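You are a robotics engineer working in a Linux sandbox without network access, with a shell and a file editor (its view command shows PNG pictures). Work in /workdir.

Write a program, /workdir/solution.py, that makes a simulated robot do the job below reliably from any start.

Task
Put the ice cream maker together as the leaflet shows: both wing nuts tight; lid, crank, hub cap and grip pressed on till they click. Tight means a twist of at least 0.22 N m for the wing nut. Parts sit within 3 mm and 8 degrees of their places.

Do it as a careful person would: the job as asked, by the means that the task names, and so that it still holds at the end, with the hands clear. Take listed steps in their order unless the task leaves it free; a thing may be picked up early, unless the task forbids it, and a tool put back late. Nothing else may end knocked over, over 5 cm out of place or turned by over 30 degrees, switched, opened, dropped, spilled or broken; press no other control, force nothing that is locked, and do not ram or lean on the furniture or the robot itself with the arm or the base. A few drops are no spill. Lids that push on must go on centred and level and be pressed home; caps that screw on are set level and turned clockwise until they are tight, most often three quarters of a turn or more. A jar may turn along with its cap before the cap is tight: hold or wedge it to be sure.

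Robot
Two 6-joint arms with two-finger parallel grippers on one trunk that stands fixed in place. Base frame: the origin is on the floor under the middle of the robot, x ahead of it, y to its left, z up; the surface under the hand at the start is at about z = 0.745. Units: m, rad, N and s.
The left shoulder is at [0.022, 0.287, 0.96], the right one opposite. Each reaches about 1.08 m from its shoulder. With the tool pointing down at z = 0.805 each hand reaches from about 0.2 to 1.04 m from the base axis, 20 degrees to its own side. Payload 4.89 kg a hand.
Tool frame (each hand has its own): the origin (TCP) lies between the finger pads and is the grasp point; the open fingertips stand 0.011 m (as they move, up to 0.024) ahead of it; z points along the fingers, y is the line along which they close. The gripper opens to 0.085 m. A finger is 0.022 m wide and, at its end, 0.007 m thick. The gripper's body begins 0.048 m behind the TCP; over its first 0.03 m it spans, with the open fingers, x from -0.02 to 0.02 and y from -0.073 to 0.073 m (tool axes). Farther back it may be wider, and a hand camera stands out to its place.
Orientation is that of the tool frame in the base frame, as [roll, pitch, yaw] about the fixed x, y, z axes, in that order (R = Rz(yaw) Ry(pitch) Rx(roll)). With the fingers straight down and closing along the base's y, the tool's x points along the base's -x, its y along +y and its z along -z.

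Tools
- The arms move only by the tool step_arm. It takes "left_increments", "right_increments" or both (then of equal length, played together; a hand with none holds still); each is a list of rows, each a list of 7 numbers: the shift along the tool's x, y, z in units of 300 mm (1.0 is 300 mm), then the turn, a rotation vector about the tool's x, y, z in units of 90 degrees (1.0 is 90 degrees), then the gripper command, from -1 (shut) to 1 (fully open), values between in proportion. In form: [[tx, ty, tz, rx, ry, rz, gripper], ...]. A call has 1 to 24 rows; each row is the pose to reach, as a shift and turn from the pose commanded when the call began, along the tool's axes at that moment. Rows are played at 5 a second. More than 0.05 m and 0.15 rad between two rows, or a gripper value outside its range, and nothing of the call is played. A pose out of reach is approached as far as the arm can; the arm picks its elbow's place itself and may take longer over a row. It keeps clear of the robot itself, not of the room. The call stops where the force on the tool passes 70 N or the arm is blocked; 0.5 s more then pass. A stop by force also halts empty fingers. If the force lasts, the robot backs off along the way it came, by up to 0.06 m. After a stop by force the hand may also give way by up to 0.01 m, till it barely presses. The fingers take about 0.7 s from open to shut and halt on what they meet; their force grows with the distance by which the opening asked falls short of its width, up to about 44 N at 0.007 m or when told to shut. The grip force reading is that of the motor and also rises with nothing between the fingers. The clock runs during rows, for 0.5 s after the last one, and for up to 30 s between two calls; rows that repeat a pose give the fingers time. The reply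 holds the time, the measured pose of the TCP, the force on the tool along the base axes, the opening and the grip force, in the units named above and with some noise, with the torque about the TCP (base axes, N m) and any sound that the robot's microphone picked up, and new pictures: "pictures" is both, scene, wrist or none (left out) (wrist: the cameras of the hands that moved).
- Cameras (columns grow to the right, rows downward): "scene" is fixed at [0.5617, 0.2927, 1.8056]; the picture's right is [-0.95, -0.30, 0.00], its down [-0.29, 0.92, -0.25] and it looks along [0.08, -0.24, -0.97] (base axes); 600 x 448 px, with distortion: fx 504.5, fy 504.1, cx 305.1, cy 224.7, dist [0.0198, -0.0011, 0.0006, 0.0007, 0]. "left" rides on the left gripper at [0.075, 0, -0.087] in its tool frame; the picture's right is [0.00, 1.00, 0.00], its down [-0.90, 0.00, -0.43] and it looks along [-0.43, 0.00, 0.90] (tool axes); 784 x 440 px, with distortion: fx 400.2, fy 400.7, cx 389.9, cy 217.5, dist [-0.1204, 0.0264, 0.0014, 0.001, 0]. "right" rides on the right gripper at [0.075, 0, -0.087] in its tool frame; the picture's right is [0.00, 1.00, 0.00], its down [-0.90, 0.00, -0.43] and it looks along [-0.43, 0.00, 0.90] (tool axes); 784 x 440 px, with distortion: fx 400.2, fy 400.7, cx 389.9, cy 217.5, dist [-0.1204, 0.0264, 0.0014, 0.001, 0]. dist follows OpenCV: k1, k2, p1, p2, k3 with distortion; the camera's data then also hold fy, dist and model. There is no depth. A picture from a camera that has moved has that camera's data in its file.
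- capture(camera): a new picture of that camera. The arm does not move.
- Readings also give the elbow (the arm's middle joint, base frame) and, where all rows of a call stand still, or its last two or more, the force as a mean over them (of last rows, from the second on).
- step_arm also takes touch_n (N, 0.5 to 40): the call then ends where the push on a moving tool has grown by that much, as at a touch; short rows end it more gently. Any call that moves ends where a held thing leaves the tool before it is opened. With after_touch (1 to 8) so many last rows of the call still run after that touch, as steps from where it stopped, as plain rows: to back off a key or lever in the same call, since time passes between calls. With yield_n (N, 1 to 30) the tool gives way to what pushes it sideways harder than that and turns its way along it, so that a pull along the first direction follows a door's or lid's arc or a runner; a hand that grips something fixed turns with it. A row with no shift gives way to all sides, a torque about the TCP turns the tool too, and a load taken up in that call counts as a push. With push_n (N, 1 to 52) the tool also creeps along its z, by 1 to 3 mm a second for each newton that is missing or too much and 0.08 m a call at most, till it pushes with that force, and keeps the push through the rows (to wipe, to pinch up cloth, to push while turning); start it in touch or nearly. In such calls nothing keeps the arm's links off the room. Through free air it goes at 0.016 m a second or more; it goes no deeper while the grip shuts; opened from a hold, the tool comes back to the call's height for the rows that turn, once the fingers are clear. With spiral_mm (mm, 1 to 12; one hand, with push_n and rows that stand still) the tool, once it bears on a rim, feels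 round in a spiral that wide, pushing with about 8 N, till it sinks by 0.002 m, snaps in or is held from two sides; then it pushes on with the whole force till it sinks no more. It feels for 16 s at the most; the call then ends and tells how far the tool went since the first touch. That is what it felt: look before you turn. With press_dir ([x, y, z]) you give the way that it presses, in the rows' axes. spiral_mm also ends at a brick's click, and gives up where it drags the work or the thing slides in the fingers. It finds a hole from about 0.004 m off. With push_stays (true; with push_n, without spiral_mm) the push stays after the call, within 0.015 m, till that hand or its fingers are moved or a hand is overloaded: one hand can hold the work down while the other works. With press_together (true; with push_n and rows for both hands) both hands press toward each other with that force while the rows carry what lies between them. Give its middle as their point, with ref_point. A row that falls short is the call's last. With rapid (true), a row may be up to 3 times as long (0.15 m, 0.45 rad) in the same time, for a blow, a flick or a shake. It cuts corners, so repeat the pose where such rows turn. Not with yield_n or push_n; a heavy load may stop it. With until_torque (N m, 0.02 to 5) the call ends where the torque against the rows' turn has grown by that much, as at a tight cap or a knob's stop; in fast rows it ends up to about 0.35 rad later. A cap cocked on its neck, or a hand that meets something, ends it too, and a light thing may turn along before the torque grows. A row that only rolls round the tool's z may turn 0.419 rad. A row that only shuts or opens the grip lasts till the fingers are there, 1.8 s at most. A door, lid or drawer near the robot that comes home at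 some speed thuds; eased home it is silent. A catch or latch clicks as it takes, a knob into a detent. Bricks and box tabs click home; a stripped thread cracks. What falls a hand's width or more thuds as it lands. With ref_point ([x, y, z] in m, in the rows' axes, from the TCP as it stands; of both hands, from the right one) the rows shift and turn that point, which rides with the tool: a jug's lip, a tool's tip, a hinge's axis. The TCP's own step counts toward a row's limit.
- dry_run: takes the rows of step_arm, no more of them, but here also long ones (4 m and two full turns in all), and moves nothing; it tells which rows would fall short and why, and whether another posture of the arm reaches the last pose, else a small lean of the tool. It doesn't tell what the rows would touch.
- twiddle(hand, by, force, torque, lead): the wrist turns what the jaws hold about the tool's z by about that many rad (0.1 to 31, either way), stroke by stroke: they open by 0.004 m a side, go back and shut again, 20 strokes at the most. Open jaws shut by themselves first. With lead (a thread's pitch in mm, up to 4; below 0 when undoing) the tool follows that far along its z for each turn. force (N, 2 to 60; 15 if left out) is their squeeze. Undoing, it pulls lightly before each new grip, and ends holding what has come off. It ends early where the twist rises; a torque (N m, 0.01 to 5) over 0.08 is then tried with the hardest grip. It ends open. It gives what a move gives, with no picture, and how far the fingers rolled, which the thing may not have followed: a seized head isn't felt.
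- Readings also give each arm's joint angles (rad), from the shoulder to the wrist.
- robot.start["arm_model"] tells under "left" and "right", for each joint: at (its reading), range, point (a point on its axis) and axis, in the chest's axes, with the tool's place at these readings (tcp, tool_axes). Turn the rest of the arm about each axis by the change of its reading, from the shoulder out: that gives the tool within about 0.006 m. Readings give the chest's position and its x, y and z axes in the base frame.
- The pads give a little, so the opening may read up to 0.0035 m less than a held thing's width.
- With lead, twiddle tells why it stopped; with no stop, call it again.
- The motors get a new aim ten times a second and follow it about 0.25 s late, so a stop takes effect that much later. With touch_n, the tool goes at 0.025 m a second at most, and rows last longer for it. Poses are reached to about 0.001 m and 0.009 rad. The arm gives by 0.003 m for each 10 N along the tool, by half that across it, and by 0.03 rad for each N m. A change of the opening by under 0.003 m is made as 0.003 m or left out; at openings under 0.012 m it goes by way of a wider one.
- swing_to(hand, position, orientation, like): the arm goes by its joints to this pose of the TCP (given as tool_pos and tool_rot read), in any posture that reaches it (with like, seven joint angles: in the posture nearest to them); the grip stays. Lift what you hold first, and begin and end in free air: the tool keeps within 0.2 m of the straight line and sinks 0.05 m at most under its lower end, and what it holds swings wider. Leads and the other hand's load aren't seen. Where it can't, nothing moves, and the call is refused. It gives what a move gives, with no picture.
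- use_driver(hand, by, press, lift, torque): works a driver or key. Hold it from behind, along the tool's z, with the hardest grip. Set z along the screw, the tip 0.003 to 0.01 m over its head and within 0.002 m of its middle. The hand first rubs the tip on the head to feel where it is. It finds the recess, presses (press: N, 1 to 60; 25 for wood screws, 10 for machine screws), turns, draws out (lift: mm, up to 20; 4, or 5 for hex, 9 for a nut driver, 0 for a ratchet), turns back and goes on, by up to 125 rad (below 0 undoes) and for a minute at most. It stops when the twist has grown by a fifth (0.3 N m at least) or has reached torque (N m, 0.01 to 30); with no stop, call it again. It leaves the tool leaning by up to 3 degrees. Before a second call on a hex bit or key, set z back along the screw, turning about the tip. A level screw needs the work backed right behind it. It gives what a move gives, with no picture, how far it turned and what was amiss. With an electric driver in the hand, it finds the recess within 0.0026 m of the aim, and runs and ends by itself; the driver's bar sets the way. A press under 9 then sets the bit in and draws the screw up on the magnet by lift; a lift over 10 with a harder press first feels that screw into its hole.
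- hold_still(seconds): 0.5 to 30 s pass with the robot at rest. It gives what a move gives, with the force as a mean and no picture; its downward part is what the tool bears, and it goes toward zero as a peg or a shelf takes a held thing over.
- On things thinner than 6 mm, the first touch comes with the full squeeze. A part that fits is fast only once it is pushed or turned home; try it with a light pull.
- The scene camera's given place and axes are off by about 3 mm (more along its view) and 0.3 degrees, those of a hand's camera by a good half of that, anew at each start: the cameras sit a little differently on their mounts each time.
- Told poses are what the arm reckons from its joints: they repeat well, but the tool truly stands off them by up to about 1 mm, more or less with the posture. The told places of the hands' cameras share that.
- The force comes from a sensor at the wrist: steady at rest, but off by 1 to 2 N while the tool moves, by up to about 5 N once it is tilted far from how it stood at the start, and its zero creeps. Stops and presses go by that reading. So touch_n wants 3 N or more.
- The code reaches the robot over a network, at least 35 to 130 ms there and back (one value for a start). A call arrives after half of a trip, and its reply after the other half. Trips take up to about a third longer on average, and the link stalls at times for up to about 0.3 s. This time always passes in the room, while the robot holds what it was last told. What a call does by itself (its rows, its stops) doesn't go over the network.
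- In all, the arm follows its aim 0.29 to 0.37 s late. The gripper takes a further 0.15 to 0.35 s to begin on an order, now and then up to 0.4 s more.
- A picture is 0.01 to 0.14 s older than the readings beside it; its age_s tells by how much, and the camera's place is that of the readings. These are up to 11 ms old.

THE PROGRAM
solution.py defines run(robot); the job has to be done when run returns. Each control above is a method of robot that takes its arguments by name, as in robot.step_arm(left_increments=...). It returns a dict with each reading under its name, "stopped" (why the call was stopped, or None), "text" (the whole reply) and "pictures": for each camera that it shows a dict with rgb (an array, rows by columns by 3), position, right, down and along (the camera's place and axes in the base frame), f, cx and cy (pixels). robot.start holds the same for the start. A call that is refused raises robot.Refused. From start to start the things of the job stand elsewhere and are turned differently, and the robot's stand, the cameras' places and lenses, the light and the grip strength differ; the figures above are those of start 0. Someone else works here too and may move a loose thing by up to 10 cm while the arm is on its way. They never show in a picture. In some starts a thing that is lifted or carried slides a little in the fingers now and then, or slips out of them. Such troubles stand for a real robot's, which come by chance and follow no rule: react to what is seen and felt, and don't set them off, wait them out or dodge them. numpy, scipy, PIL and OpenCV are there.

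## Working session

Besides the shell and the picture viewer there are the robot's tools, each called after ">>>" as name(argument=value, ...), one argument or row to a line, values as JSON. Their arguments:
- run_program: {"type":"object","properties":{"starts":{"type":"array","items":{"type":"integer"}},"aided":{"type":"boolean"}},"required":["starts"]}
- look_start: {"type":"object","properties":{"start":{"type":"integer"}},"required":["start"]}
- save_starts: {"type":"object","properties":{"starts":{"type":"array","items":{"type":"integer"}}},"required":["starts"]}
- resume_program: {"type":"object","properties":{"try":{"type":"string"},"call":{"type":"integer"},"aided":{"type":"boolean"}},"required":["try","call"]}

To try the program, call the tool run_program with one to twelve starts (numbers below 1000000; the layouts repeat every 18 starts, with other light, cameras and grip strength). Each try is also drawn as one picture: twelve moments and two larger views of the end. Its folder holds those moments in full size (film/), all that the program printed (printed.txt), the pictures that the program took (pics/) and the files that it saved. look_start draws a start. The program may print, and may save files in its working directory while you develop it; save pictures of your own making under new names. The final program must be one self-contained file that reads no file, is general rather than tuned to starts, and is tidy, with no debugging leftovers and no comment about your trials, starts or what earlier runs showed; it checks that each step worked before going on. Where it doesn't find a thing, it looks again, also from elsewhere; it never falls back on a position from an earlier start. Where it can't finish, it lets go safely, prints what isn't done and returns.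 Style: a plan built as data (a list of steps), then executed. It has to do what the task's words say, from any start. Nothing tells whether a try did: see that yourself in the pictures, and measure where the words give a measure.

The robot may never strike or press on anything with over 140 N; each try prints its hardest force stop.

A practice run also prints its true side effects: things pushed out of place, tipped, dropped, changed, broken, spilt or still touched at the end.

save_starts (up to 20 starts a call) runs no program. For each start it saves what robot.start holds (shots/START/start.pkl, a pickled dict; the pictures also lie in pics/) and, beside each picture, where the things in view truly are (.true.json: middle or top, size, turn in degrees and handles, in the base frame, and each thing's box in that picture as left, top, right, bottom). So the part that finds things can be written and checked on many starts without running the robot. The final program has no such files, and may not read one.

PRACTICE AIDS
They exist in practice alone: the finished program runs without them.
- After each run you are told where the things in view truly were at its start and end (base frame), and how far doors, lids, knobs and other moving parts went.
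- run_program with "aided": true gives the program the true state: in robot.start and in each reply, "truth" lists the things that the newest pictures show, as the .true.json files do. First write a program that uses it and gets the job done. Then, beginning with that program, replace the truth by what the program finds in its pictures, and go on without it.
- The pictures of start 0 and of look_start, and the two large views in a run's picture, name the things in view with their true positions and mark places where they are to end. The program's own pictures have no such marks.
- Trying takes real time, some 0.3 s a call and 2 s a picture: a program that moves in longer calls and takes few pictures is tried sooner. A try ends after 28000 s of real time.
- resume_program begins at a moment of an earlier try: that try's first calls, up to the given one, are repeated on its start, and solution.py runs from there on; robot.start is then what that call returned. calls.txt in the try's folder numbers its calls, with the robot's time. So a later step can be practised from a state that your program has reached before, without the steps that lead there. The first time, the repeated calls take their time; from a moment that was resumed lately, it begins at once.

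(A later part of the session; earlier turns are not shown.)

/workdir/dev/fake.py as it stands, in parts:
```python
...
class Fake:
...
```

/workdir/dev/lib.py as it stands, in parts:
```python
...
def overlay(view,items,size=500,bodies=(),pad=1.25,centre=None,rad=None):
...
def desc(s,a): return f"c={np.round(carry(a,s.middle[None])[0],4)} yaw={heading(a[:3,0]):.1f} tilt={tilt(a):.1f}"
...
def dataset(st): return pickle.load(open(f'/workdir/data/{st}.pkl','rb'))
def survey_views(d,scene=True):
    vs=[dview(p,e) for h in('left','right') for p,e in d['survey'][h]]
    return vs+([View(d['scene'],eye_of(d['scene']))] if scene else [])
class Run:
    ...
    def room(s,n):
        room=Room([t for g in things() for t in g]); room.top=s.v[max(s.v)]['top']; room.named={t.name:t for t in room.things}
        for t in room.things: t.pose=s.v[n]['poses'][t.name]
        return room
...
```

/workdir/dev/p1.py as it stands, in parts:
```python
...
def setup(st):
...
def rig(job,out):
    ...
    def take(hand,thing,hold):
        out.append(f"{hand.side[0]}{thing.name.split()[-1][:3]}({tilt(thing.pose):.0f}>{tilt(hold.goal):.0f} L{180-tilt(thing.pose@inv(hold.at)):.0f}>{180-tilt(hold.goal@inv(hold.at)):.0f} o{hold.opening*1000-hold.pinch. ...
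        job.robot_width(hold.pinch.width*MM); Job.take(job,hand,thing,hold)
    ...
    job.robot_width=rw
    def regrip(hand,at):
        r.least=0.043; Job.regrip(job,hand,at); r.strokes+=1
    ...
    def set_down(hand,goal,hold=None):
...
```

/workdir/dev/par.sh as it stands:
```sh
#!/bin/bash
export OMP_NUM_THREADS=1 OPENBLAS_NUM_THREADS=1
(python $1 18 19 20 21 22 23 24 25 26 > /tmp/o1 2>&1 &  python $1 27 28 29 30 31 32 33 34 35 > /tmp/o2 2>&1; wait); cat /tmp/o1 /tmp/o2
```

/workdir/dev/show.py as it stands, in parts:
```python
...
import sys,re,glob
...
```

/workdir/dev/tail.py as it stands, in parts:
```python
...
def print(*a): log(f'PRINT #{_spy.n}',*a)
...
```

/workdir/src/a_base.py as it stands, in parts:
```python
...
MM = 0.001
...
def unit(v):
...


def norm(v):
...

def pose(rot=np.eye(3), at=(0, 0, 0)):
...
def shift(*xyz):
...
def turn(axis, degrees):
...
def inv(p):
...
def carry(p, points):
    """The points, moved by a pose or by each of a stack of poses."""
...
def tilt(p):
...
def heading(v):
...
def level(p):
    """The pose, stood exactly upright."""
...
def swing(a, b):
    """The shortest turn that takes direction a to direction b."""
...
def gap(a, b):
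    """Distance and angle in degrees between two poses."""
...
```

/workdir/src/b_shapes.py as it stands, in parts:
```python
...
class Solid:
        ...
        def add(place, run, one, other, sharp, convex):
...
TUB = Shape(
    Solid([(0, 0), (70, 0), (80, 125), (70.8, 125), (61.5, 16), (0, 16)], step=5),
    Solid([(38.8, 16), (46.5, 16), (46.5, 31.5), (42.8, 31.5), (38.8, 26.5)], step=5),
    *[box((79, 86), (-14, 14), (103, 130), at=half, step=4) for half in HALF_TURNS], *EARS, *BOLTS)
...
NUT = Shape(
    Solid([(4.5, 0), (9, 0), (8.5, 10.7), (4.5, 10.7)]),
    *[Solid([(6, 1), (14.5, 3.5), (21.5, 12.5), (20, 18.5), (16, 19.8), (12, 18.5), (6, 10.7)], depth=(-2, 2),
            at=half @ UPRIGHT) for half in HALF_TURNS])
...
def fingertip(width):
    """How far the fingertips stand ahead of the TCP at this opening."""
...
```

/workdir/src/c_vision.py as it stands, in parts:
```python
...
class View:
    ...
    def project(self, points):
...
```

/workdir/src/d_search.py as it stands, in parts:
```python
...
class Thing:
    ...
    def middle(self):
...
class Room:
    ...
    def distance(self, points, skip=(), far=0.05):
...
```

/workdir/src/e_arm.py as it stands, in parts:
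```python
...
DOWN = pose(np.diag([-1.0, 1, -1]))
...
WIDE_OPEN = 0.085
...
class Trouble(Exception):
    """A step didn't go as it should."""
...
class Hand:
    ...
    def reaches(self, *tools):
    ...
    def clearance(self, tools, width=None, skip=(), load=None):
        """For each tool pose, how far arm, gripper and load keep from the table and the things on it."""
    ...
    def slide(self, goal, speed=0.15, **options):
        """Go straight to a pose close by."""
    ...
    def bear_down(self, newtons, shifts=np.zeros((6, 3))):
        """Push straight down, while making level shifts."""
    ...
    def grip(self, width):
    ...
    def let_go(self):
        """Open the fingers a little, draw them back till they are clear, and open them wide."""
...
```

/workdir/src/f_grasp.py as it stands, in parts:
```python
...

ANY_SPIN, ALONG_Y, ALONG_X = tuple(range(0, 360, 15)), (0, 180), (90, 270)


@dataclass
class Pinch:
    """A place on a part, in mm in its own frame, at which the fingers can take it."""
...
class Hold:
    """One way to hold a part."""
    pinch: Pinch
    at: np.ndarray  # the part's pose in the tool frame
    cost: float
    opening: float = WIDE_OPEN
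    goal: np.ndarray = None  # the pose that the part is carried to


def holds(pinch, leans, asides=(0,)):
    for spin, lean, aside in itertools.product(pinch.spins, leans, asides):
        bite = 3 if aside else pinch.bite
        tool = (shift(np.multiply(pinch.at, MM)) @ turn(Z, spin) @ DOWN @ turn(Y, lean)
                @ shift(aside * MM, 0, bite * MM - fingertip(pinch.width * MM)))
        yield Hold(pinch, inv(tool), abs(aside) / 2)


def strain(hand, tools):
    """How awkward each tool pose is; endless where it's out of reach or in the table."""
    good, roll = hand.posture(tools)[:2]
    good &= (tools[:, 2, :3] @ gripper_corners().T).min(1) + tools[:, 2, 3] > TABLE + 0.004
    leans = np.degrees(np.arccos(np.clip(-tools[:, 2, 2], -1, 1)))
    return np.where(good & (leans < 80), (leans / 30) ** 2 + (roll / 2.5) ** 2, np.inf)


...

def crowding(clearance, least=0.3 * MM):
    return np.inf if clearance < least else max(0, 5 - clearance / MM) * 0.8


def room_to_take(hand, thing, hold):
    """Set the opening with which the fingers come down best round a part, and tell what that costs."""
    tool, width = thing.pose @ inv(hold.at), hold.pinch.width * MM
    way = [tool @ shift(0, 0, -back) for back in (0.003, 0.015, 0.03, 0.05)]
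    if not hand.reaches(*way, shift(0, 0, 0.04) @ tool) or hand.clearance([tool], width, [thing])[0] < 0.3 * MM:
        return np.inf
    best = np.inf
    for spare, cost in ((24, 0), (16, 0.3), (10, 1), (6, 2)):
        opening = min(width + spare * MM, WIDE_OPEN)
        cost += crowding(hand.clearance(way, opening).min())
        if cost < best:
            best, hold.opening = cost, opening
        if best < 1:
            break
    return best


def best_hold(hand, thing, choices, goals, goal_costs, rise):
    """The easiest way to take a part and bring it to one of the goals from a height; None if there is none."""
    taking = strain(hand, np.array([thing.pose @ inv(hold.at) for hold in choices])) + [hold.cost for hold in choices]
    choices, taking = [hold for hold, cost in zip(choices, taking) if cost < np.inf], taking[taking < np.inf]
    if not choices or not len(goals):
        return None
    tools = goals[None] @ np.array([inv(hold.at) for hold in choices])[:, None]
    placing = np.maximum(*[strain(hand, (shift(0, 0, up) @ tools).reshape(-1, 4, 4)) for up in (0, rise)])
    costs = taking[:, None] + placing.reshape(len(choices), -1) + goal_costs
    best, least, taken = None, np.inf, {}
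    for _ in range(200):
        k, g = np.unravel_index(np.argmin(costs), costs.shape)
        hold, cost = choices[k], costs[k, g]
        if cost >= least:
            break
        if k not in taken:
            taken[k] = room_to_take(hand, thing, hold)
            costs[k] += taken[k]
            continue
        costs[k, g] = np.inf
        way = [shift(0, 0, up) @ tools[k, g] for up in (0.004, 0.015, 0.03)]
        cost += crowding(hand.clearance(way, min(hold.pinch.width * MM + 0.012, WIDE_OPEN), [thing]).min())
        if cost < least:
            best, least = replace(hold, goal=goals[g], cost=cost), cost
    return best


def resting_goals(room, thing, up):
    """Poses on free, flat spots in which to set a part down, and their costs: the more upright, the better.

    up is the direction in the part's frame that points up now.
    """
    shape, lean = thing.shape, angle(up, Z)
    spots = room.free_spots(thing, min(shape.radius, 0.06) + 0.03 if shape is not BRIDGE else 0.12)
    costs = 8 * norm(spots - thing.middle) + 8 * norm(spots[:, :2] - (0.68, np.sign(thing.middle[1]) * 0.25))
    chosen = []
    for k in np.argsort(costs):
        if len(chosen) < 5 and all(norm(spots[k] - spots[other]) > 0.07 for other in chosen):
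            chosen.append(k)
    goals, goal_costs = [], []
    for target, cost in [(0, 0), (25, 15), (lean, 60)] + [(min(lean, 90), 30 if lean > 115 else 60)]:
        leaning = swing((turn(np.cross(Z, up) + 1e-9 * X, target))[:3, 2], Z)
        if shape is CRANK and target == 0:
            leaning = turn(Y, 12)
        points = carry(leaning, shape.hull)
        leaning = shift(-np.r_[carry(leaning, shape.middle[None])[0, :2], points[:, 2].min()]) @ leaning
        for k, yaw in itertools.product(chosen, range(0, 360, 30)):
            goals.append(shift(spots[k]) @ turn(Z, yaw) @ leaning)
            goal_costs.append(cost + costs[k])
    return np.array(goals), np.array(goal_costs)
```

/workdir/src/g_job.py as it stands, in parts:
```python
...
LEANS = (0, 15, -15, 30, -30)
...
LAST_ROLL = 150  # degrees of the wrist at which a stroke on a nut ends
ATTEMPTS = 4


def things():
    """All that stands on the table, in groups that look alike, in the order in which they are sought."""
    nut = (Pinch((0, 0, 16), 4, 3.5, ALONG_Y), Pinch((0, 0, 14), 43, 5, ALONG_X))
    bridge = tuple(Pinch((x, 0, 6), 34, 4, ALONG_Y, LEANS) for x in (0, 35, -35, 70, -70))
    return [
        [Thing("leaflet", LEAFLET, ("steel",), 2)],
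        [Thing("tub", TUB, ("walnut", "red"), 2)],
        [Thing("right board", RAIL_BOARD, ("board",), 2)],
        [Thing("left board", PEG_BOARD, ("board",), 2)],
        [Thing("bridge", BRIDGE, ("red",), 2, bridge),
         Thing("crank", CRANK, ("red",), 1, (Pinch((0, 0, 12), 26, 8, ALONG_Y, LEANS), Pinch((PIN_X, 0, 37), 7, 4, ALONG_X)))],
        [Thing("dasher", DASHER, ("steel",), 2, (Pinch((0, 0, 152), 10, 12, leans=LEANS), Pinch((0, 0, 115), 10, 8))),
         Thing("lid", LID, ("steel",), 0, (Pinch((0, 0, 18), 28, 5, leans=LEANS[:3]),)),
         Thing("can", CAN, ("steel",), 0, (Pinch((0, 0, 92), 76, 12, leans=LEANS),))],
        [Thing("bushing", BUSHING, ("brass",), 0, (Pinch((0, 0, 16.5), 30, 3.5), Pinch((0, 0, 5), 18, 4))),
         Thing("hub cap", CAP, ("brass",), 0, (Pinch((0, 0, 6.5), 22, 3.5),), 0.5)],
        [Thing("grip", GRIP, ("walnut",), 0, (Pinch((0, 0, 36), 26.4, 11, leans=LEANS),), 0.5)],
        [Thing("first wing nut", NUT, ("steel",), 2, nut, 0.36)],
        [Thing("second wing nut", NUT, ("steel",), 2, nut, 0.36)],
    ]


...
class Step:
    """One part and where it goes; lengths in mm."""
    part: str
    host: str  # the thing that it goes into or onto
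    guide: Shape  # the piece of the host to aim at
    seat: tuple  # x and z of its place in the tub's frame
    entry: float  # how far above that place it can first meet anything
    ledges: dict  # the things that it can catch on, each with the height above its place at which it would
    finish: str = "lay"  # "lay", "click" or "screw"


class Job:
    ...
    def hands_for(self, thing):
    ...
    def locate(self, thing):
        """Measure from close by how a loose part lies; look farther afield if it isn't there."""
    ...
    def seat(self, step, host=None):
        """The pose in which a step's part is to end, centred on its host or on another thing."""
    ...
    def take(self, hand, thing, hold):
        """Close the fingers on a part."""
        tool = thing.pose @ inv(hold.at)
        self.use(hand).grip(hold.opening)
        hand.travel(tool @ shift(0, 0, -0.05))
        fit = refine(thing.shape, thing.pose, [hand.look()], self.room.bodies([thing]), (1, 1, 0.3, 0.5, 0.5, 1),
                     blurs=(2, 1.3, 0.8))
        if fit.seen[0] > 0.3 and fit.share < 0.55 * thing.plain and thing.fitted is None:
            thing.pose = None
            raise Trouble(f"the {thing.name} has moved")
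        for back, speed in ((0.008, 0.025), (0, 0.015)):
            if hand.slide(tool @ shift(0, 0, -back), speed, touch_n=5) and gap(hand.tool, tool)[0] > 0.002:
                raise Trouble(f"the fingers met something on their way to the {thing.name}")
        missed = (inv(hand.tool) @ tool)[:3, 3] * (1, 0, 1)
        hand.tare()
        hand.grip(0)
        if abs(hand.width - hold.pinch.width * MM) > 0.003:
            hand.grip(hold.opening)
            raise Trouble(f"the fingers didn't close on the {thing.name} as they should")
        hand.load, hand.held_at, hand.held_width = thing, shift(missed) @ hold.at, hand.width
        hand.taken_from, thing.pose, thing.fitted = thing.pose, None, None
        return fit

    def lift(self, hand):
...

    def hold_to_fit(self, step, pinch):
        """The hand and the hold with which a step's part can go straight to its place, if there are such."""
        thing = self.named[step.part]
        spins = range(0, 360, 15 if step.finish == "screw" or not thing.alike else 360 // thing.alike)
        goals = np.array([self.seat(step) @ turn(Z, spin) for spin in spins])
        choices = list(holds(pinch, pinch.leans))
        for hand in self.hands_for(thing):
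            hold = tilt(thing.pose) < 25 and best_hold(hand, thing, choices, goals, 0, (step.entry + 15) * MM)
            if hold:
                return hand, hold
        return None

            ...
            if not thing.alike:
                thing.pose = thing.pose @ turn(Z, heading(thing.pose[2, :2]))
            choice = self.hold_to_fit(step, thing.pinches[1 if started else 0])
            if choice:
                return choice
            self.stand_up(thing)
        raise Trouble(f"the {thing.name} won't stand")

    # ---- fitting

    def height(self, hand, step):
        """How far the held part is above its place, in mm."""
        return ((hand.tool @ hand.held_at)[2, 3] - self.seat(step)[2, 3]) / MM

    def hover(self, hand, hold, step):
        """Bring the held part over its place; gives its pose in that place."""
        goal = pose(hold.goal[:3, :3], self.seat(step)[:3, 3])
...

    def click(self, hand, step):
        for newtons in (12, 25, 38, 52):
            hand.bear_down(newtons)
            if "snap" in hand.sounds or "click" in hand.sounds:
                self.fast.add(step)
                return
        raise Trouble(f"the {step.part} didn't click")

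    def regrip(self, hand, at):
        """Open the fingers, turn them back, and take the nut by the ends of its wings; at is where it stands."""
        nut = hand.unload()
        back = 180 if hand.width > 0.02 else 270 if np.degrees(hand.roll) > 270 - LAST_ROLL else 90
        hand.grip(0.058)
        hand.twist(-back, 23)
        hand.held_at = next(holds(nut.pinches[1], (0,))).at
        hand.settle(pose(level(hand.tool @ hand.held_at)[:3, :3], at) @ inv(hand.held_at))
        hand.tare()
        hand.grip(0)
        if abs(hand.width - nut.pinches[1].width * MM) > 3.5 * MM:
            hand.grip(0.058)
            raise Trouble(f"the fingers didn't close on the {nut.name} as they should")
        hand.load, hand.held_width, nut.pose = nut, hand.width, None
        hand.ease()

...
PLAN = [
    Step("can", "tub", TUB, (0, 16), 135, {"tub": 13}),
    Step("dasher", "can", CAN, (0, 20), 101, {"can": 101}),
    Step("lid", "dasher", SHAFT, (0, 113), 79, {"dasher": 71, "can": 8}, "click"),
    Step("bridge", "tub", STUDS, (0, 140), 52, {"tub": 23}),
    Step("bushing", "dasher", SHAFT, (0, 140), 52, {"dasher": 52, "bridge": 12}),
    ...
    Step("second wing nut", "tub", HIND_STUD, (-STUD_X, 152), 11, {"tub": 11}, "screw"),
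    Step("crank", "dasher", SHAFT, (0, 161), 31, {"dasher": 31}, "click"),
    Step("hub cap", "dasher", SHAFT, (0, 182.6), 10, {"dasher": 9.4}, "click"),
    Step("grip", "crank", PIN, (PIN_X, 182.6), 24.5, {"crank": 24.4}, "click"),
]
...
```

View /workdir/runs/020_start55/film.png

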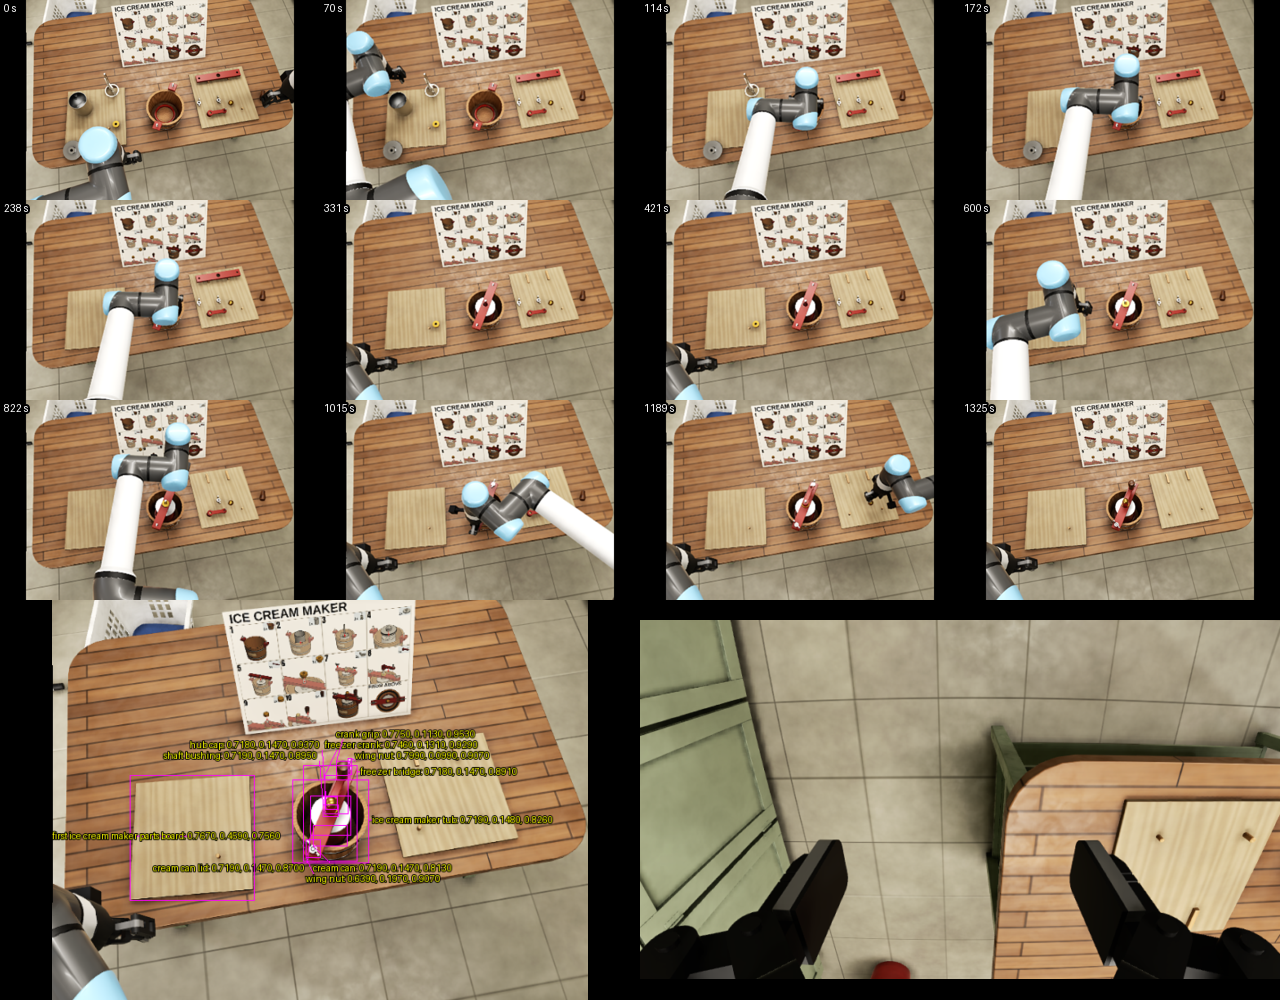

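```bash
cd /workdir; python dev/show.py 20 66 455 499 | grep -vE "^ (tub|sight|polish)" | sed -E 's/ t=[0-9.]+//' | cut -c1-150; echo == 55;  python dev/show.py 20 55 568 581 | grep -vE "^ (tub|sight|polish)" | sed -E 's/ t=[0-9.]+//' | cut -c1-150
```

```text
 took #456 share=0.78 [78.5] seen=[98.7] w=26.0
 gauge #460 share=0.63 [63.3] seen=[94.8] shift [-0.2 -0.1 0.6] turn [-0. -0. -0.] c=[650.7 127.1 973.5] yaw=112 tilt=0.2 ERR=[-0.3 0.1 0.5] true yaw=
 ledge #465 31 calls=3 off=[0. 0.2] h=25.8
 #467 r n=7 p=[662.4 97.3 935.6] F=[-0.9 0.2 1.7] Mz=0.05 w=26.0 {touch_n: 4} TOUCH
 inserted #467 h=2.1
 #468 r n=6 p=[662.6 97.4 935.3] F=[-1.8 -0.3 9.8] Mz=0.06 w=26.0 {push_n: 12}
 #469 r n=6 p=[662.9 97.2 934.8] F=[-3.5 0.4 23.1] Mz=0.05 w=26.0 {push_n: 25}
 #470 r n=6 p=[662.7 97.2 930.1] F=[-2.4 -0.2 37.0] Mz=0.04 w=26.0 {push_n: 38}
 #471 r n=6 p=[662.7 97.2 929.9] F=[-4.4 -1.6 51.3] Mz=0.03 w=26.0 {push_n: 52}
PRINT #471 crank: the crank didnt click
 #472 r n=19 p=[663.3 97.6 930.2] F=[-2.2 0.6 4.4] Mz=0.03 w=26.0 {touch_n: 4} TOUCH
STEP crank #476
 examine #481 share=0.52 [49.1 54.8] seen=[95.4 88.2] off [0.2 -0.6 2.2] c=[650.6 127.4 930.] yaw=112 tilt=1.0 ERR=[-0.4 0.4 -0.] true yaw=112.0 tilt=
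 take #481 left crank (0 0 12) open=50 cost=0.3 lean 1->0 tilt 1->0 [662.3 98. 905.1]
 took #487 share=0.53 [52.6] seen=[94.1] w=26.0
 gauge #490 share=0.50 [49.6] seen=[95.7] shift [-0.1 0.1 0.6] turn [0. -0.3 0.1] c=[650.8 127.4 973.1] yaw=112 tilt=0.4 ERR=[-0.2 0.4 -0.9] true yaw=
 ledge #493 31 calls=2 off=[-0.2 0.1] h=25.3
 #495 l n=8 p=[662.4 97.6 936.] F=[-0.4 -0.4 1.3] Mz=0.0 w=26.0 {touch_n: 4} TOUCH
 inserted #495 h=2.2
 #496 l n=6 p=[662.5 97.4 935.7] F=[0.4 0.8 12.5] Mz=0.0 w=26.0 {push_n: 12}
 #497 l n=6 p=[662.5 97.4 934.8] F=[-0.8 0.3 23.4] Mz=0.01 w=26.0 {push_n: 25}
 #498 l n=6 p=[662.6 97.3 929.1] F=[-2.8 1.0 38.2] Mz=0.0 w=26.0 {push_n: 38}
 #499 l n=6 p=[662.7 97.3 929.] F=[-5.0 1.9 51.2] Mz=-0.01 w=26.0 {push_n: 52}
PRINT #499 crank: the crank didnt click
== 55
 took #568 share=0.66 [66.1] seen=[98.4] w=25.8
 gauge #571 share=0.65 [65.2] seen=[60.2] shift [-0. 0.1 0.8] turn [0. 0.7 -0.] c=[744.9 129.6 975.2] yaw=-32 tilt=0.2 ERR=[0.9 -0.4 0.2] true yaw=-31
 ledge #577 31 calls=4 off=[0. -0.1] h=25.3
 #579 r n=7 p=[718.6 146. 936.5] F=[1.1 0.3 0.1] Mz=0.02 w=25.8 {touch_n: 4} TOUCH
 inserted #579 h=1.6
 #580 r n=6 p=[719. 146.3 936.2] F=[1.2 0.3 11.7] Mz=0.02 w=25.8 {push_n: 12}
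 #581 r n=6 p=[719.4 146.5 933.2] F=[0.6 -1.3 23.1] Mz=0.01 w=25.8 {push_n: 25} {heard: snap}
 finished #581 h=-1.7 sounds=snap
```

```bash
cd /workdir; for s in 59 66 55 71 56; do grep " catch" runs/020_start$s/log.txt | head -14 | sed -E 's/\s+/ /g; s/\[ /[/g' | cut -c1-110; echo; done; python dev/show.py 20 56 208 240 | grep -E "take|polish" | cut -c1-170
```

```text
 catch #86 True h=101.5 aim=[0. 0.] foot=[-0.7 -0.9] contact=[5.9 -46. ] F=[-0.9 0.4 6.3]
 catch #90 False h=95.3 aim=[-0.1 0.7] foot=[0.5 1. ] contact=[26.3 -79.2] F=[-0.7 0.3 -0.2]

 catch #89 False h=95.1 aim=[0. 0.] foot=[0.1 -1.4] contact=[69.4 122.6] F=[-0.3 -0.6 0. ]

 catch #85 False h=95.7 aim=[0. 0.] foot=[-0.2 -0.1] contact=[-43.5 80.9] F=[-0.1 0.3 0. ]

 catch #168 True h=100.9 aim=[0. 0.] foot=[1.7 -0.5] contact=[17.1 -42.2] F=[-0.6 0.9 7.4]
 catch #174 True h=100.7 aim=[-0.3 0.6] foot=[1.2 0.4] contact=[27.6 -66.3] F=[-0.4 0.3 5.2]
 catch #178 True h=100.7 aim=[-0.5 1.3] foot=[-1.5 0.5] contact=[-55. -28.9] F=[0.7 0.1 5.9]
 catch #181 False h=95.3 aim=[0.1 1.6] foot=[0.6 1.3] contact=[36.4 -73. ] F=[0. 0.1 -1. ]

 catch #86 False h=95.2 aim=[0. 0.] foot=[-0.1 0.6] contact=[115.2 -52.5] F=[-0.7 0.3 -0.4]

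 polish #216 first wing nut share=0.49 [50.5 44.4 53.6] seen=[100. 100. 100.] c=[730.7 -164. 765.] yaw=-13 tilt=0.0 ERR=[0.7 0. 0.] true yaw=167.0 tilt=0
 take #216 right first wing nut (0 0 16) open=28 cost=4.6 lean 20->20 tilt 0->0 [875. -75. 745.]
 polish #237 first wing nut share=0.46 [45. 45.1 47.3] seen=[100. 100. 100.] c=[874.8 -74.2 754.8] yaw=-60 tilt=0.0 ERR=[-0.2 -0.2 -0.2] true yaw=120.0 tilt=0
 take #237 right first wing nut (0 0 16) open=28 cost=3.3 lean 10->10 tilt 0->0 [875. -75. 745.]
```

```bash
cd /workdir; cat > dev/p2.py <<'EOF'
from p1 import *
def restore(run,st,n):
    job=Job(Fake(18+st%18)); R=Run(run,st); n=min(m for m in R.v if m>=n); job.room.top=R.v[max(R.v)]['top']
    for k,v in R.v[n]['poses'].items(): job.named[k].pose=v
    return job
if __name__=='__main__':
    job=restore(20,56,217); step=PLAN[5]; th=job.named[step.part]; print(desc(NUT,th.pose), desc(TUB,job.tub.pose))
    for hand in job.hands:
        for hold in holds(th.pinches[0],(0,)):
            tool=th.pose@inv(hold.at)
            goals=np.array([job.seat(step)@turn(Z,s) for s in range(0,360,45)]); tools=goals@inv(hold.at)
            print(hand.side,strain(hand,tool[None]),room_to_take(hand,th,hold),hand.clearance([tool],0.004,[th]),strain(hand,tools).round(1),(hand.clearance(shift(0,0,0.004)@tools,0.016,[th])*1000).round(1))
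EOF
python dev/p2.py
```

```text
c=[ 0.7307 -0.164   0.765 ] yaw=-13.4 tilt=0.0 c=[0.7674 0.0043 0.8256] yaw=-110.9 tilt=0.0
left [0.0176] inf [0.0032] [0.3 0.1 0.  0.1 0.5 1.  inf 0.8] [7.3 7.3 7.3 7.3 7.3 7.3 7.3 7.3]
left [1.2636] inf [0.0032] [0.5 1.  inf 0.8 0.3 0.1 0.  0.1] [7.3 7.3 7.3 7.3 7.3 7.3 7.3 7.3]
right [0.027] inf [0.0032] [0.8 0.3 0.1 0.  0.1 0.5 1.  inf] [7.3 7.3 7.3 7.3 7.3 7.3 7.3 7.3]
right [1.1931] inf [0.0032] [0.1 0.5 1.  inf 0.8 0.3 0.1 0. ] [7.3 7.3 7.3 7.3 7.3 7.3 7.3 7.3]
```

```bash
cd /workdir; cat > dev/p3.py <<'EOF'
from p1 import *
ims=[]
for L,name in ((0,'bridge'),(9,'bridge'),(11,'bridge'),(13,'bridge'),(4,'second wing nut'),(13,'second wing nut'),(6,'first wing nut'),(14,'second wing nut')):
    job=setup(18+L); th=job.named[name]; R=th.pose[:3,:3]
    print(L,name,desc(th.shape,th.pose),'x up %.0f y up %.0f'%tuple(np.degrees(np.arcsin(R[2,:2]))),'lowest',(carry(th.pose,th.shape.hull)[:,2].min()*1000).round(1),'gap',(job.room.distance(carry(th.pose,th.shape.skin),[th]).min()*1000).round(1))
    vs=survey_views(dataset(36+L),False); v=min(vs,key=lambda v:norm(v.project(th.middle[None])[0]-(392,150)))
    ims.append(overlay(v,[(th.shape,th.pose)],size=380,pad=1.2 if name=='bridge' else 2.2))
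cv2.imwrite('v/a.png',np.vstack([np.hstack(ims[:4]),np.hstack(ims[4:])]))
EOF
python dev/p3.py
```

```text
0 bridge c=[ 0.8152 -0.2494  0.7651] yaw=-12.2 tilt=20.1 x up -0 y up 20 lowest 753.1 gap -1.6
9 bridge c=[ 0.9249 -0.0249  0.7567] yaw=-89.2 tilt=18.8 x up 0 y up -19 lowest 744.6 gap -0.4
11 bridge c=[ 0.9267 -0.2194  0.7557] yaw=95.5 tilt=13.1 x up 1 y up 13 lowest 743.3 gap -1.7
13 bridge c=[ 0.8863 -0.3013  0.7509] yaw=-89.6 tilt=0.0 x up 0 y up -0 lowest 744.9 gap -0.1
4 second wing nut c=[ 0.6522 -0.1393  0.7539] yaw=12.2 tilt=89.7 x up -18 y up -72 lowest 744.8 gap -0.2
13 second wing nut c=[ 0.5612 -0.2128  0.7538] yaw=51.9 tilt=89.7 x up 19 y up -71 lowest 744.7 gap -0.3
6 first wing nut c=[ 0.7913 -0.1232  0.7517] yaw=11.0 tilt=128.9 x up 0 y up -51 lowest 743.9 gap -1.1
14 second wing nut c=[ 0.5096 -0.1594  0.7519] yaw=77.6 tilt=128.3 x up -0 y up -52 lowest 744.2 gap -0.8
```

View /workdir/v/a.png

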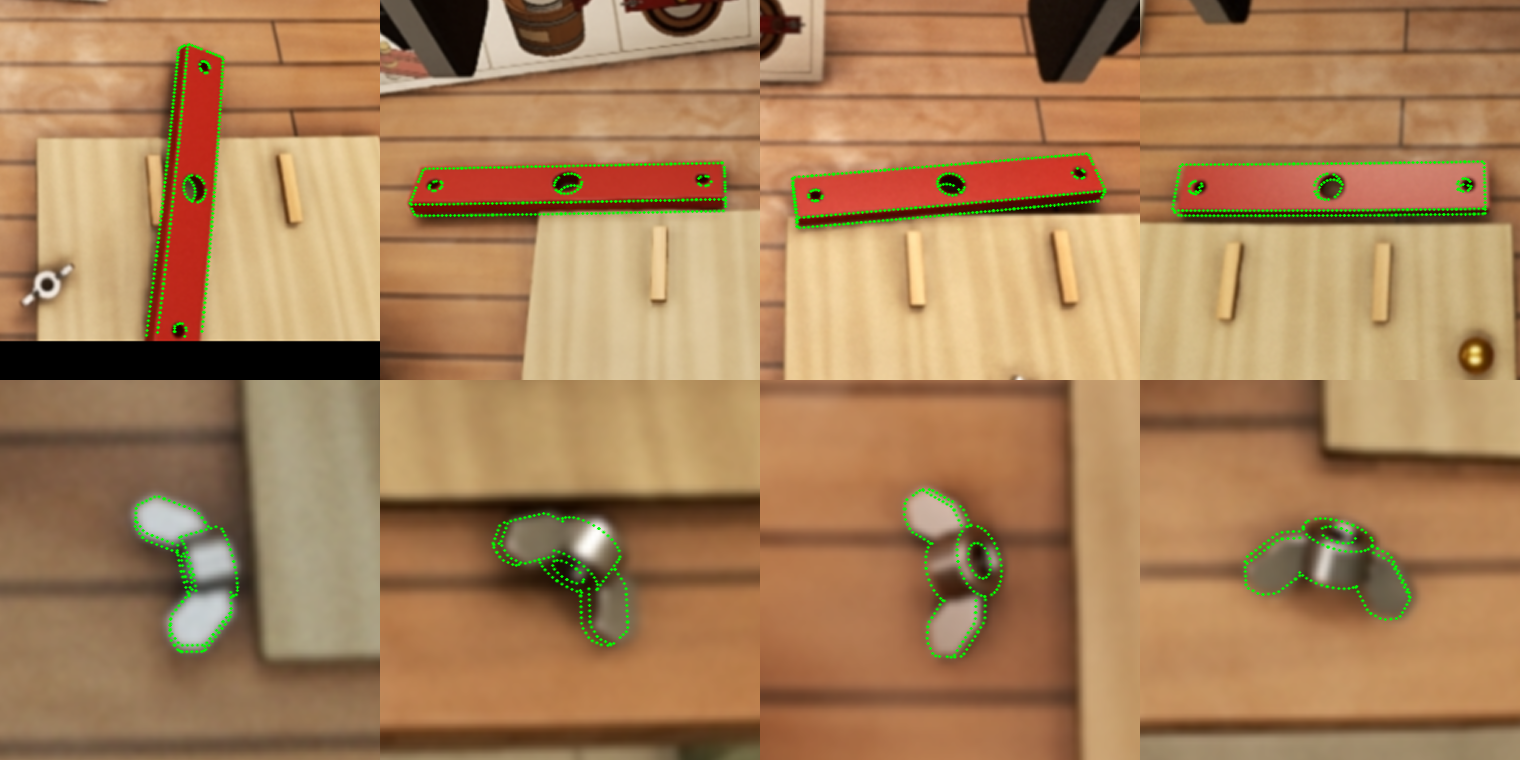

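```bash
cd /workdir; python - <<'EOF'
p='src/f_grasp.py'; s=open(p).read()
def cut(a,b,new):
    global s
    i=s.index(a); j=s.index(b,i) if b else len(s); s=s[:i]+new+s[j:]
s=s.replace('''    goal: np.ndarray = None  # the pose that the part is carried to
''','''    goal: np.ndarray = None  # the pose that the part is carried to
    grazes: bool = False  # whether the fingertips must go right down to the surface under them
''')
s=s.replace('''ANY_SPIN, ALONG_Y, ALONG_X = tuple(range(0, 360, 15)), (0, 180), (90, 270)
''','''ANY_SPIN, ALONG_Y, ALONG_X = tuple(range(0, 360, 15)), (0, 180), (90, 270)
LEAST_BITE = 1.5  # mm
''')
cut("def holds(","def strain(",'''def reach_for(rot, point, width, bite):
    """The tool pose, so turned, in which the fingertips reach lowest right under a point, by bite; lengths in mm."""
    down = unit(-rot[2] * (1, 0, 1))
    corner = np.clip(40 * down[0], -6.5, 6.5), 0, fingertip(width * MM) / MM - 4.5
    return pose(rot, point - rot @ (corner + (4.5 - bite) * down) * MM)


def fitting_holds(pinch):
    """The ways to hold a part from above while it is fitted."""
    for spin, lean, share in itertools.product(pinch.spins, pinch.leans, (1, 0.65)[:1 + (pinch.bite > 7)]):
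        tool = (shift(np.multiply(pinch.at, MM)) @ turn(Z, spin) @ DOWN @ turn(Y, lean)
                @ shift(0, 0, share * pinch.bite * MM - fingertip(pinch.width * MM)))
        yield Hold(pinch, inv(tool), 6 * (1 - share))


def lifting_holds(pinch, at):
    """The ways to get hold of a part that lies in this pose."""
    point = carry(at, np.multiply([pinch.at], MM))[0]
    for spin in pinch.spins:
        axis = (at @ turn(Z, spin))[:3, 1]
        lines = [(axis, 0, 0)] if abs(axis[2]) < 0.55 else []
        if 0.07 < abs(axis[2]) < 0.42 and pinch.spins is not ANY_SPIN:
            lines.append((unit(axis * (1, 1, 0)), abs(axis[2]) * pinch.width / 2, 3))
        for (line, drop, cost), lean, bite in itertools.product(lines, range(-70, 71, 10), {
                max(share * pinch.bite, LEAST_BITE) for share in (1, 0.6, 0.3, 0)}):
            down = unit(line[2] * line - Z)
            rot = np.c_[np.cross(line, down), line, down] @ turn(Y, lean)[:3, :3]
            tool = reach_for(rot, point, pinch.width, bite + drop)
            yield Hold(pinch, inv(tool) @ at, cost + 12 / bite - 12 / pinch.bite, grazes=bite < 2.5)


''')
s=s.replace('''def best_hold(hand, thing, choices, goals, goal_costs, rise):
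    """The easiest way to take a part and bring it to one of the goals from a height; None if there is none."""''','''def best_hold(hand, thing, choices, goals, goal_costs, rise, suits=lambda goal: True):
    """The easiest way to take a part and bring it from a height to a goal that suits; None if there is none."""''')
cut("    best, least, taken = None","def resting_goals",'''    best, least, taken, suited = None, np.inf, {}, {}
    for _ in range(400):
        k, g = np.unravel_index(np.argmin(costs), costs.shape)
        hold, cost = choices[k], costs[k, g]
        if cost >= least:
            break
        if k not in taken:
            taken[k] = room_to_take(hand, thing, hold)
            costs[k] += taken[k]
        elif g not in suited:
            suited[g] = suits(goals[g])
            costs[:, g] += 0 if suited[g] else 50
        else:
            costs[k, g] = np.inf
            way = [shift(0, 0, up) @ tools[k, g] for up in (0.004, 0.015, 0.03)]
            cost += crowding(hand.clearance(way, min(hold.pinch.width * MM + 0.012, WIDE_OPEN), [thing]).min())
            if cost < least:
                best, least = replace(hold, goal=goals[g], cost=cost), cost
    return best


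''')
s=s.replace('''def crowding(clearance, least=0.3 * MM):
    return np.inf if clearance < least else max(0, 5 - clearance / MM) * 0.8
''','''def crowding(clearance):
    return np.inf if clearance < 0.3 * MM else max(0, 5 - clearance / MM) * 0.8
''')
s=s.replace('''    if not hand.reaches(*way, shift(0, 0, 0.04) @ tool) or hand.clearance([tool], width, [thing])[0] < 0.3 * MM:
''','''    spare = hand.clearance([tool], width, [thing])[0] + hold.grazes * 0.8 * MM
    if not hand.reaches(*way, shift(0, 0, 0.04) @ tool) or spare < 0.3 * MM:
''').replace("    spare = hand.clearance([tool], width, [thing])[0] + hold.grazes * 0.8 * MM\n","    room = hand.clearance([tool], width, [thing])[0] + hold.grazes * 0.8 * MM\n").replace("or spare < 0.3 * MM:","or room < 0.3 * MM:")
open(p,'w').write(s)

p='src/g_job.py'; s=open(p).read()
s=s.replace("Pinch((x, 0, 6), 34, 4, ALONG_Y, LEANS)","Pinch((x, 0, 12), 34, 10, ALONG_Y, LEANS)")
s=s.replace('''    finish: str = "lay"  # "lay", "click" or "screw"
''','''    finish: str = "lay"  # "lay", "click" or "screw"
    top: tuple = ()  # for a click: the height of the face to press on, and how far apart the fingertips are then
''')
s=s.replace('''{"dasher": 71, "can": 8}, "click")''','''{"dasher": 71, "can": 8}, "click", (24, 16))''')
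s=s.replace('''{"dasher": 31}, "click")''','''{"dasher": 31}, "click", (21.6, 15))''')
s=s.replace('''{"dasher": 9.4}, "click")''','''{"dasher": 9.4}, "click", (18, 0))''')
s=s.replace('''{"crank": 24.4}, "click")''','''{"crank": 24.4}, "click", (50, 0))''')
s=s.replace('''        missed = (inv(hand.tool) @ tool)[:3, 3] * (1, 0, 1)
''','''        if hold.grazes and not stopped:
            hand.slide(shift(0, 0, -3 * MM) @ hand.tool, 0.004, touch_n=3)
        missed = (inv(hand.tool) @ tool)[:3, 3] * (1, 0, 1)
''')
s=s.replace('''            if hand.slide(tool @ shift(0, 0, -back), speed, touch_n=5) and gap(hand.tool, tool)[0] > 0.002:
''','''            stopped = hand.slide(tool @ shift(0, 0, -back), speed, touch_n=5)
            if stopped and gap(hand.tool, tool)[0] > 0.0025:
''')
cut("    def hold_to_fit(self","    # ---- fitting",'''    def hold_to_fit(self, step, pinches):
        """The hand and the hold with which a step's part can go straight to its place, if there are such."""
        thing = self.named[step.part]
        spins = range(0, 360, 15 if step.finish == "screw" or not thing.alike else 360 // thing.alike)
        goals = np.array([self.seat(step) @ turn(Z, spin) for spin in spins])
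        choices = [hold for pinch in pinches for hold in fitting_holds(pinch)]
        for hand in self.hands_for(thing):
            hold = tilt(thing.pose) < 25 and best_hold(hand, thing, choices, goals, 0, (step.entry + 15) * MM)
            if hold:
                return hand, hold
        return None

    def stand_up(self, step):
        """Move a part to a free spot, and turn it as nearly upright as one hold allows."""
        thing = self.named[step.part]
        lying = thing.pose

        def suits(goal):
            thing.pose = goal if tilt(goal) < 15 else level(goal)
            fits = tilt(goal) > 30 or self.hold_to_fit(step, thing.pinches[:1])
            thing.pose = lying
            return fits

        choices = [hold for pinch in thing.pinches for hold in lifting_holds(pinch, lying)]
        goals, costs = resting_goals(self.room, thing, lying[2, :3])
        for hand in self.hands_for(thing):
            hold = best_hold(hand, thing, choices, goals, costs, 0.03, suits)
            if hold:
                self.take(hand, thing, hold)
                self.lift(hand)
                self.set_down(hand, hold.goal, hold)
                return
        raise Trouble(f"the fingers can't get at the {thing.name}")

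    def prepare(self, step, started):
        """Find a step's part, and stand it up if need be; gives the hand and the hold to fit it with."""
        thing = self.named[step.part]
        for _ in range(4):
            if thing.fitted is None:
                self.locate(thing)
            if not thing.alike:
                thing.pose = thing.pose @ turn(Z, heading(thing.pose[2, :2]))
            choice = self.hold_to_fit(step, thing.pinches[1:] if started else thing.pinches[:1])
            if choice:
                return choice
            self.stand_up(step)
        raise Trouble(f"the {thing.name} won't stand")

''')
cut("    def click(self","    def regrip(",'''    def press(self, hand, step, forces):
        """Push down harder and harder till the part clicks; tells whether it did."""
        for newtons in forces:
            if not any(sound in hand.sounds for sound in CLICKS):
                hand.bear_down(newtons)
        return any(sound in hand.sounds for sound in CLICKS)

    def click(self, hand, step):
        """Press the part home: in the fingers if that is easy, else with the fingertips on its top."""
        thing, at = hand.load, hand.tool @ hand.held_at
        if not self.press(hand, step, (12, 22)):
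            height, apart = step.top
            hand.let_go()
            hand.grip(apart * MM)
            thing.pose, top = at, carry(at, np.array([[0, 0, height * MM]]))[0]
            tools = [reach_for((turned @ hand.tool)[:3, :3], top, apart, 0) for turned in (swing(hand.tool[:3, 2], -Z), np.eye(4))]
            tool = tools[0 if hand.reaches(tools[0], shift(0, 0, 0.04) @ tools[0]) else 1]
            hand.slide(shift(0, 0, 0.03) @ tool, 0.05)
            hand.slide(shift(0, 0, 0.006) @ tool, 0.025, touch_n=4)
            hand.slide(shift(0, 0, -0.008) @ tool, 0.008, touch_n=4)
            if not self.press(hand, step, (25, 36, 45, 52, 52)):
                raise Trouble(f"the {step.part} didn't click")
        self.fast.add(step)

''')
s=s.replace("    def press(self, hand, step, forces):","    def press(self, hand, forces):").replace("self.press(hand, step, (","self.press(hand, (")
s=s.replace("ATTEMPTS = 4\n",'CLICKS = ("snap", "click")\nATTEMPTS = 4\n')
s=s.replace("hand.held_at = next(holds(nut.pinches[1], (0,))).at","hand.held_at = next(fitting_holds(nut.pinches[1])).at")
open(p,'w').write(s)
EOF
grep -n "holds(" src/*.py | cut -c1-140; dev/par.sh dev/p1.py > /tmp/p1.txt 2>&1; sed -E 's/\. //g; s/ o([0-9]+) / o\1/g; s/the fingers can.t get at the/NOGRIP/' /tmp/p1.txt | cut -c1-260
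```

```text
src/f_grasp.py:37:def fitting_holds(pinch):
src/f_grasp.py:45:def lifting_holds(pinch, at):
src/g_job.py:288:        choices = [hold for pinch in pinches for hold in fitting_holds(pinch)]
src/g_job.py:306:        choices = [hold for pinch in thing.pinches for hold in lifting_holds(pinch, lying)]
src/g_job.py:435:        hand.held_at = next(fitting_holds(nut.pinches[1])).at
0 9s t=574 rcra(92>12 L50>43 o24c10) .
1 7s t=545 .
2 11s t=639 rcra(90>12 L50>41 o24c14) rcap(89>0 L61>29 o16c12) .
3 9s t=571 rcra(90>12 L50>42 o24c9) rgri(87>0 L42>47 o24c8) .
4 10s t=605 rnut(90>0 L40>50 o24c21) rgri(87>0 L20>67 o24c9) .
5 8s t=563 .
6 9s t=515 rnut(129>90 L10>29 o24c35) rnut(90>90 L20>20 o24c63) rnut(90>90 L20>20 o24c63) rnut(90>90 L20>20 o24c63) !!first wing nut: the first wing nut won't stand rgri(112>0 L60>52 o24c9) .
7 16s t=644 rbus(179>179 L0>0 o24c62) lbus(179>90 L40>49 o24c35) lbus(90>0 L40>50 o24c5) rnut(37>0 L22>15 o24c2) rcra(90>12 L50>42 o24c6) .
8 17s t=621 rcra(95>12 L51>46 o24c7) lcap(179>90 L60>29 o24c37) lcap(90>90 L0>0 o24c60) lcap(90>90 L0>0 o24c60) lcap(90>90 L0>0 o24c60) !!hub cap: the hub cap won't stand .
9 14s t=538 ldas(99>99 L30>30 o24c67) ldas(99>0 L20>79 o24c9) !!bridge: NOGRIP bridge rnut(0>0 L20>20 o24c56) !!first wing nut: the left arm finds no clear way lcra(93>12 L50>44 o24c14) rgri(86>0 L33>56 o24c8) .
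10 7s t=541 rgri(88>0 L40>48 o24c7) .
11 14s t=652 rbri(13>0 L30>31 o24c20) rnut(0>0 L40>40 o24c12) lcra(90>12 L50>42 o24c13) .
12 9s t=549 .
13 9s t=469 rnut(43>0 L12>41 o24c4) !!second wing nut: NOGRIP second wing nut .
14 10s t=586 rnut(128>25 L40>63 o24c24) rcra(90>12 L50>41 o24c10) .
15 10s t=508 !!first wing nut: the right arm finds no clear way rcra(91>12 L50>42 o24c7) rgri(84>0 L33>54 o24c7) .
16 11s t=664 lbus(61>0 L13>60 o24c8) rnut(39>0 L20>19 o24c3) rcra(92>12 L50>43 o24c13) .
17 8s t=565 .
```

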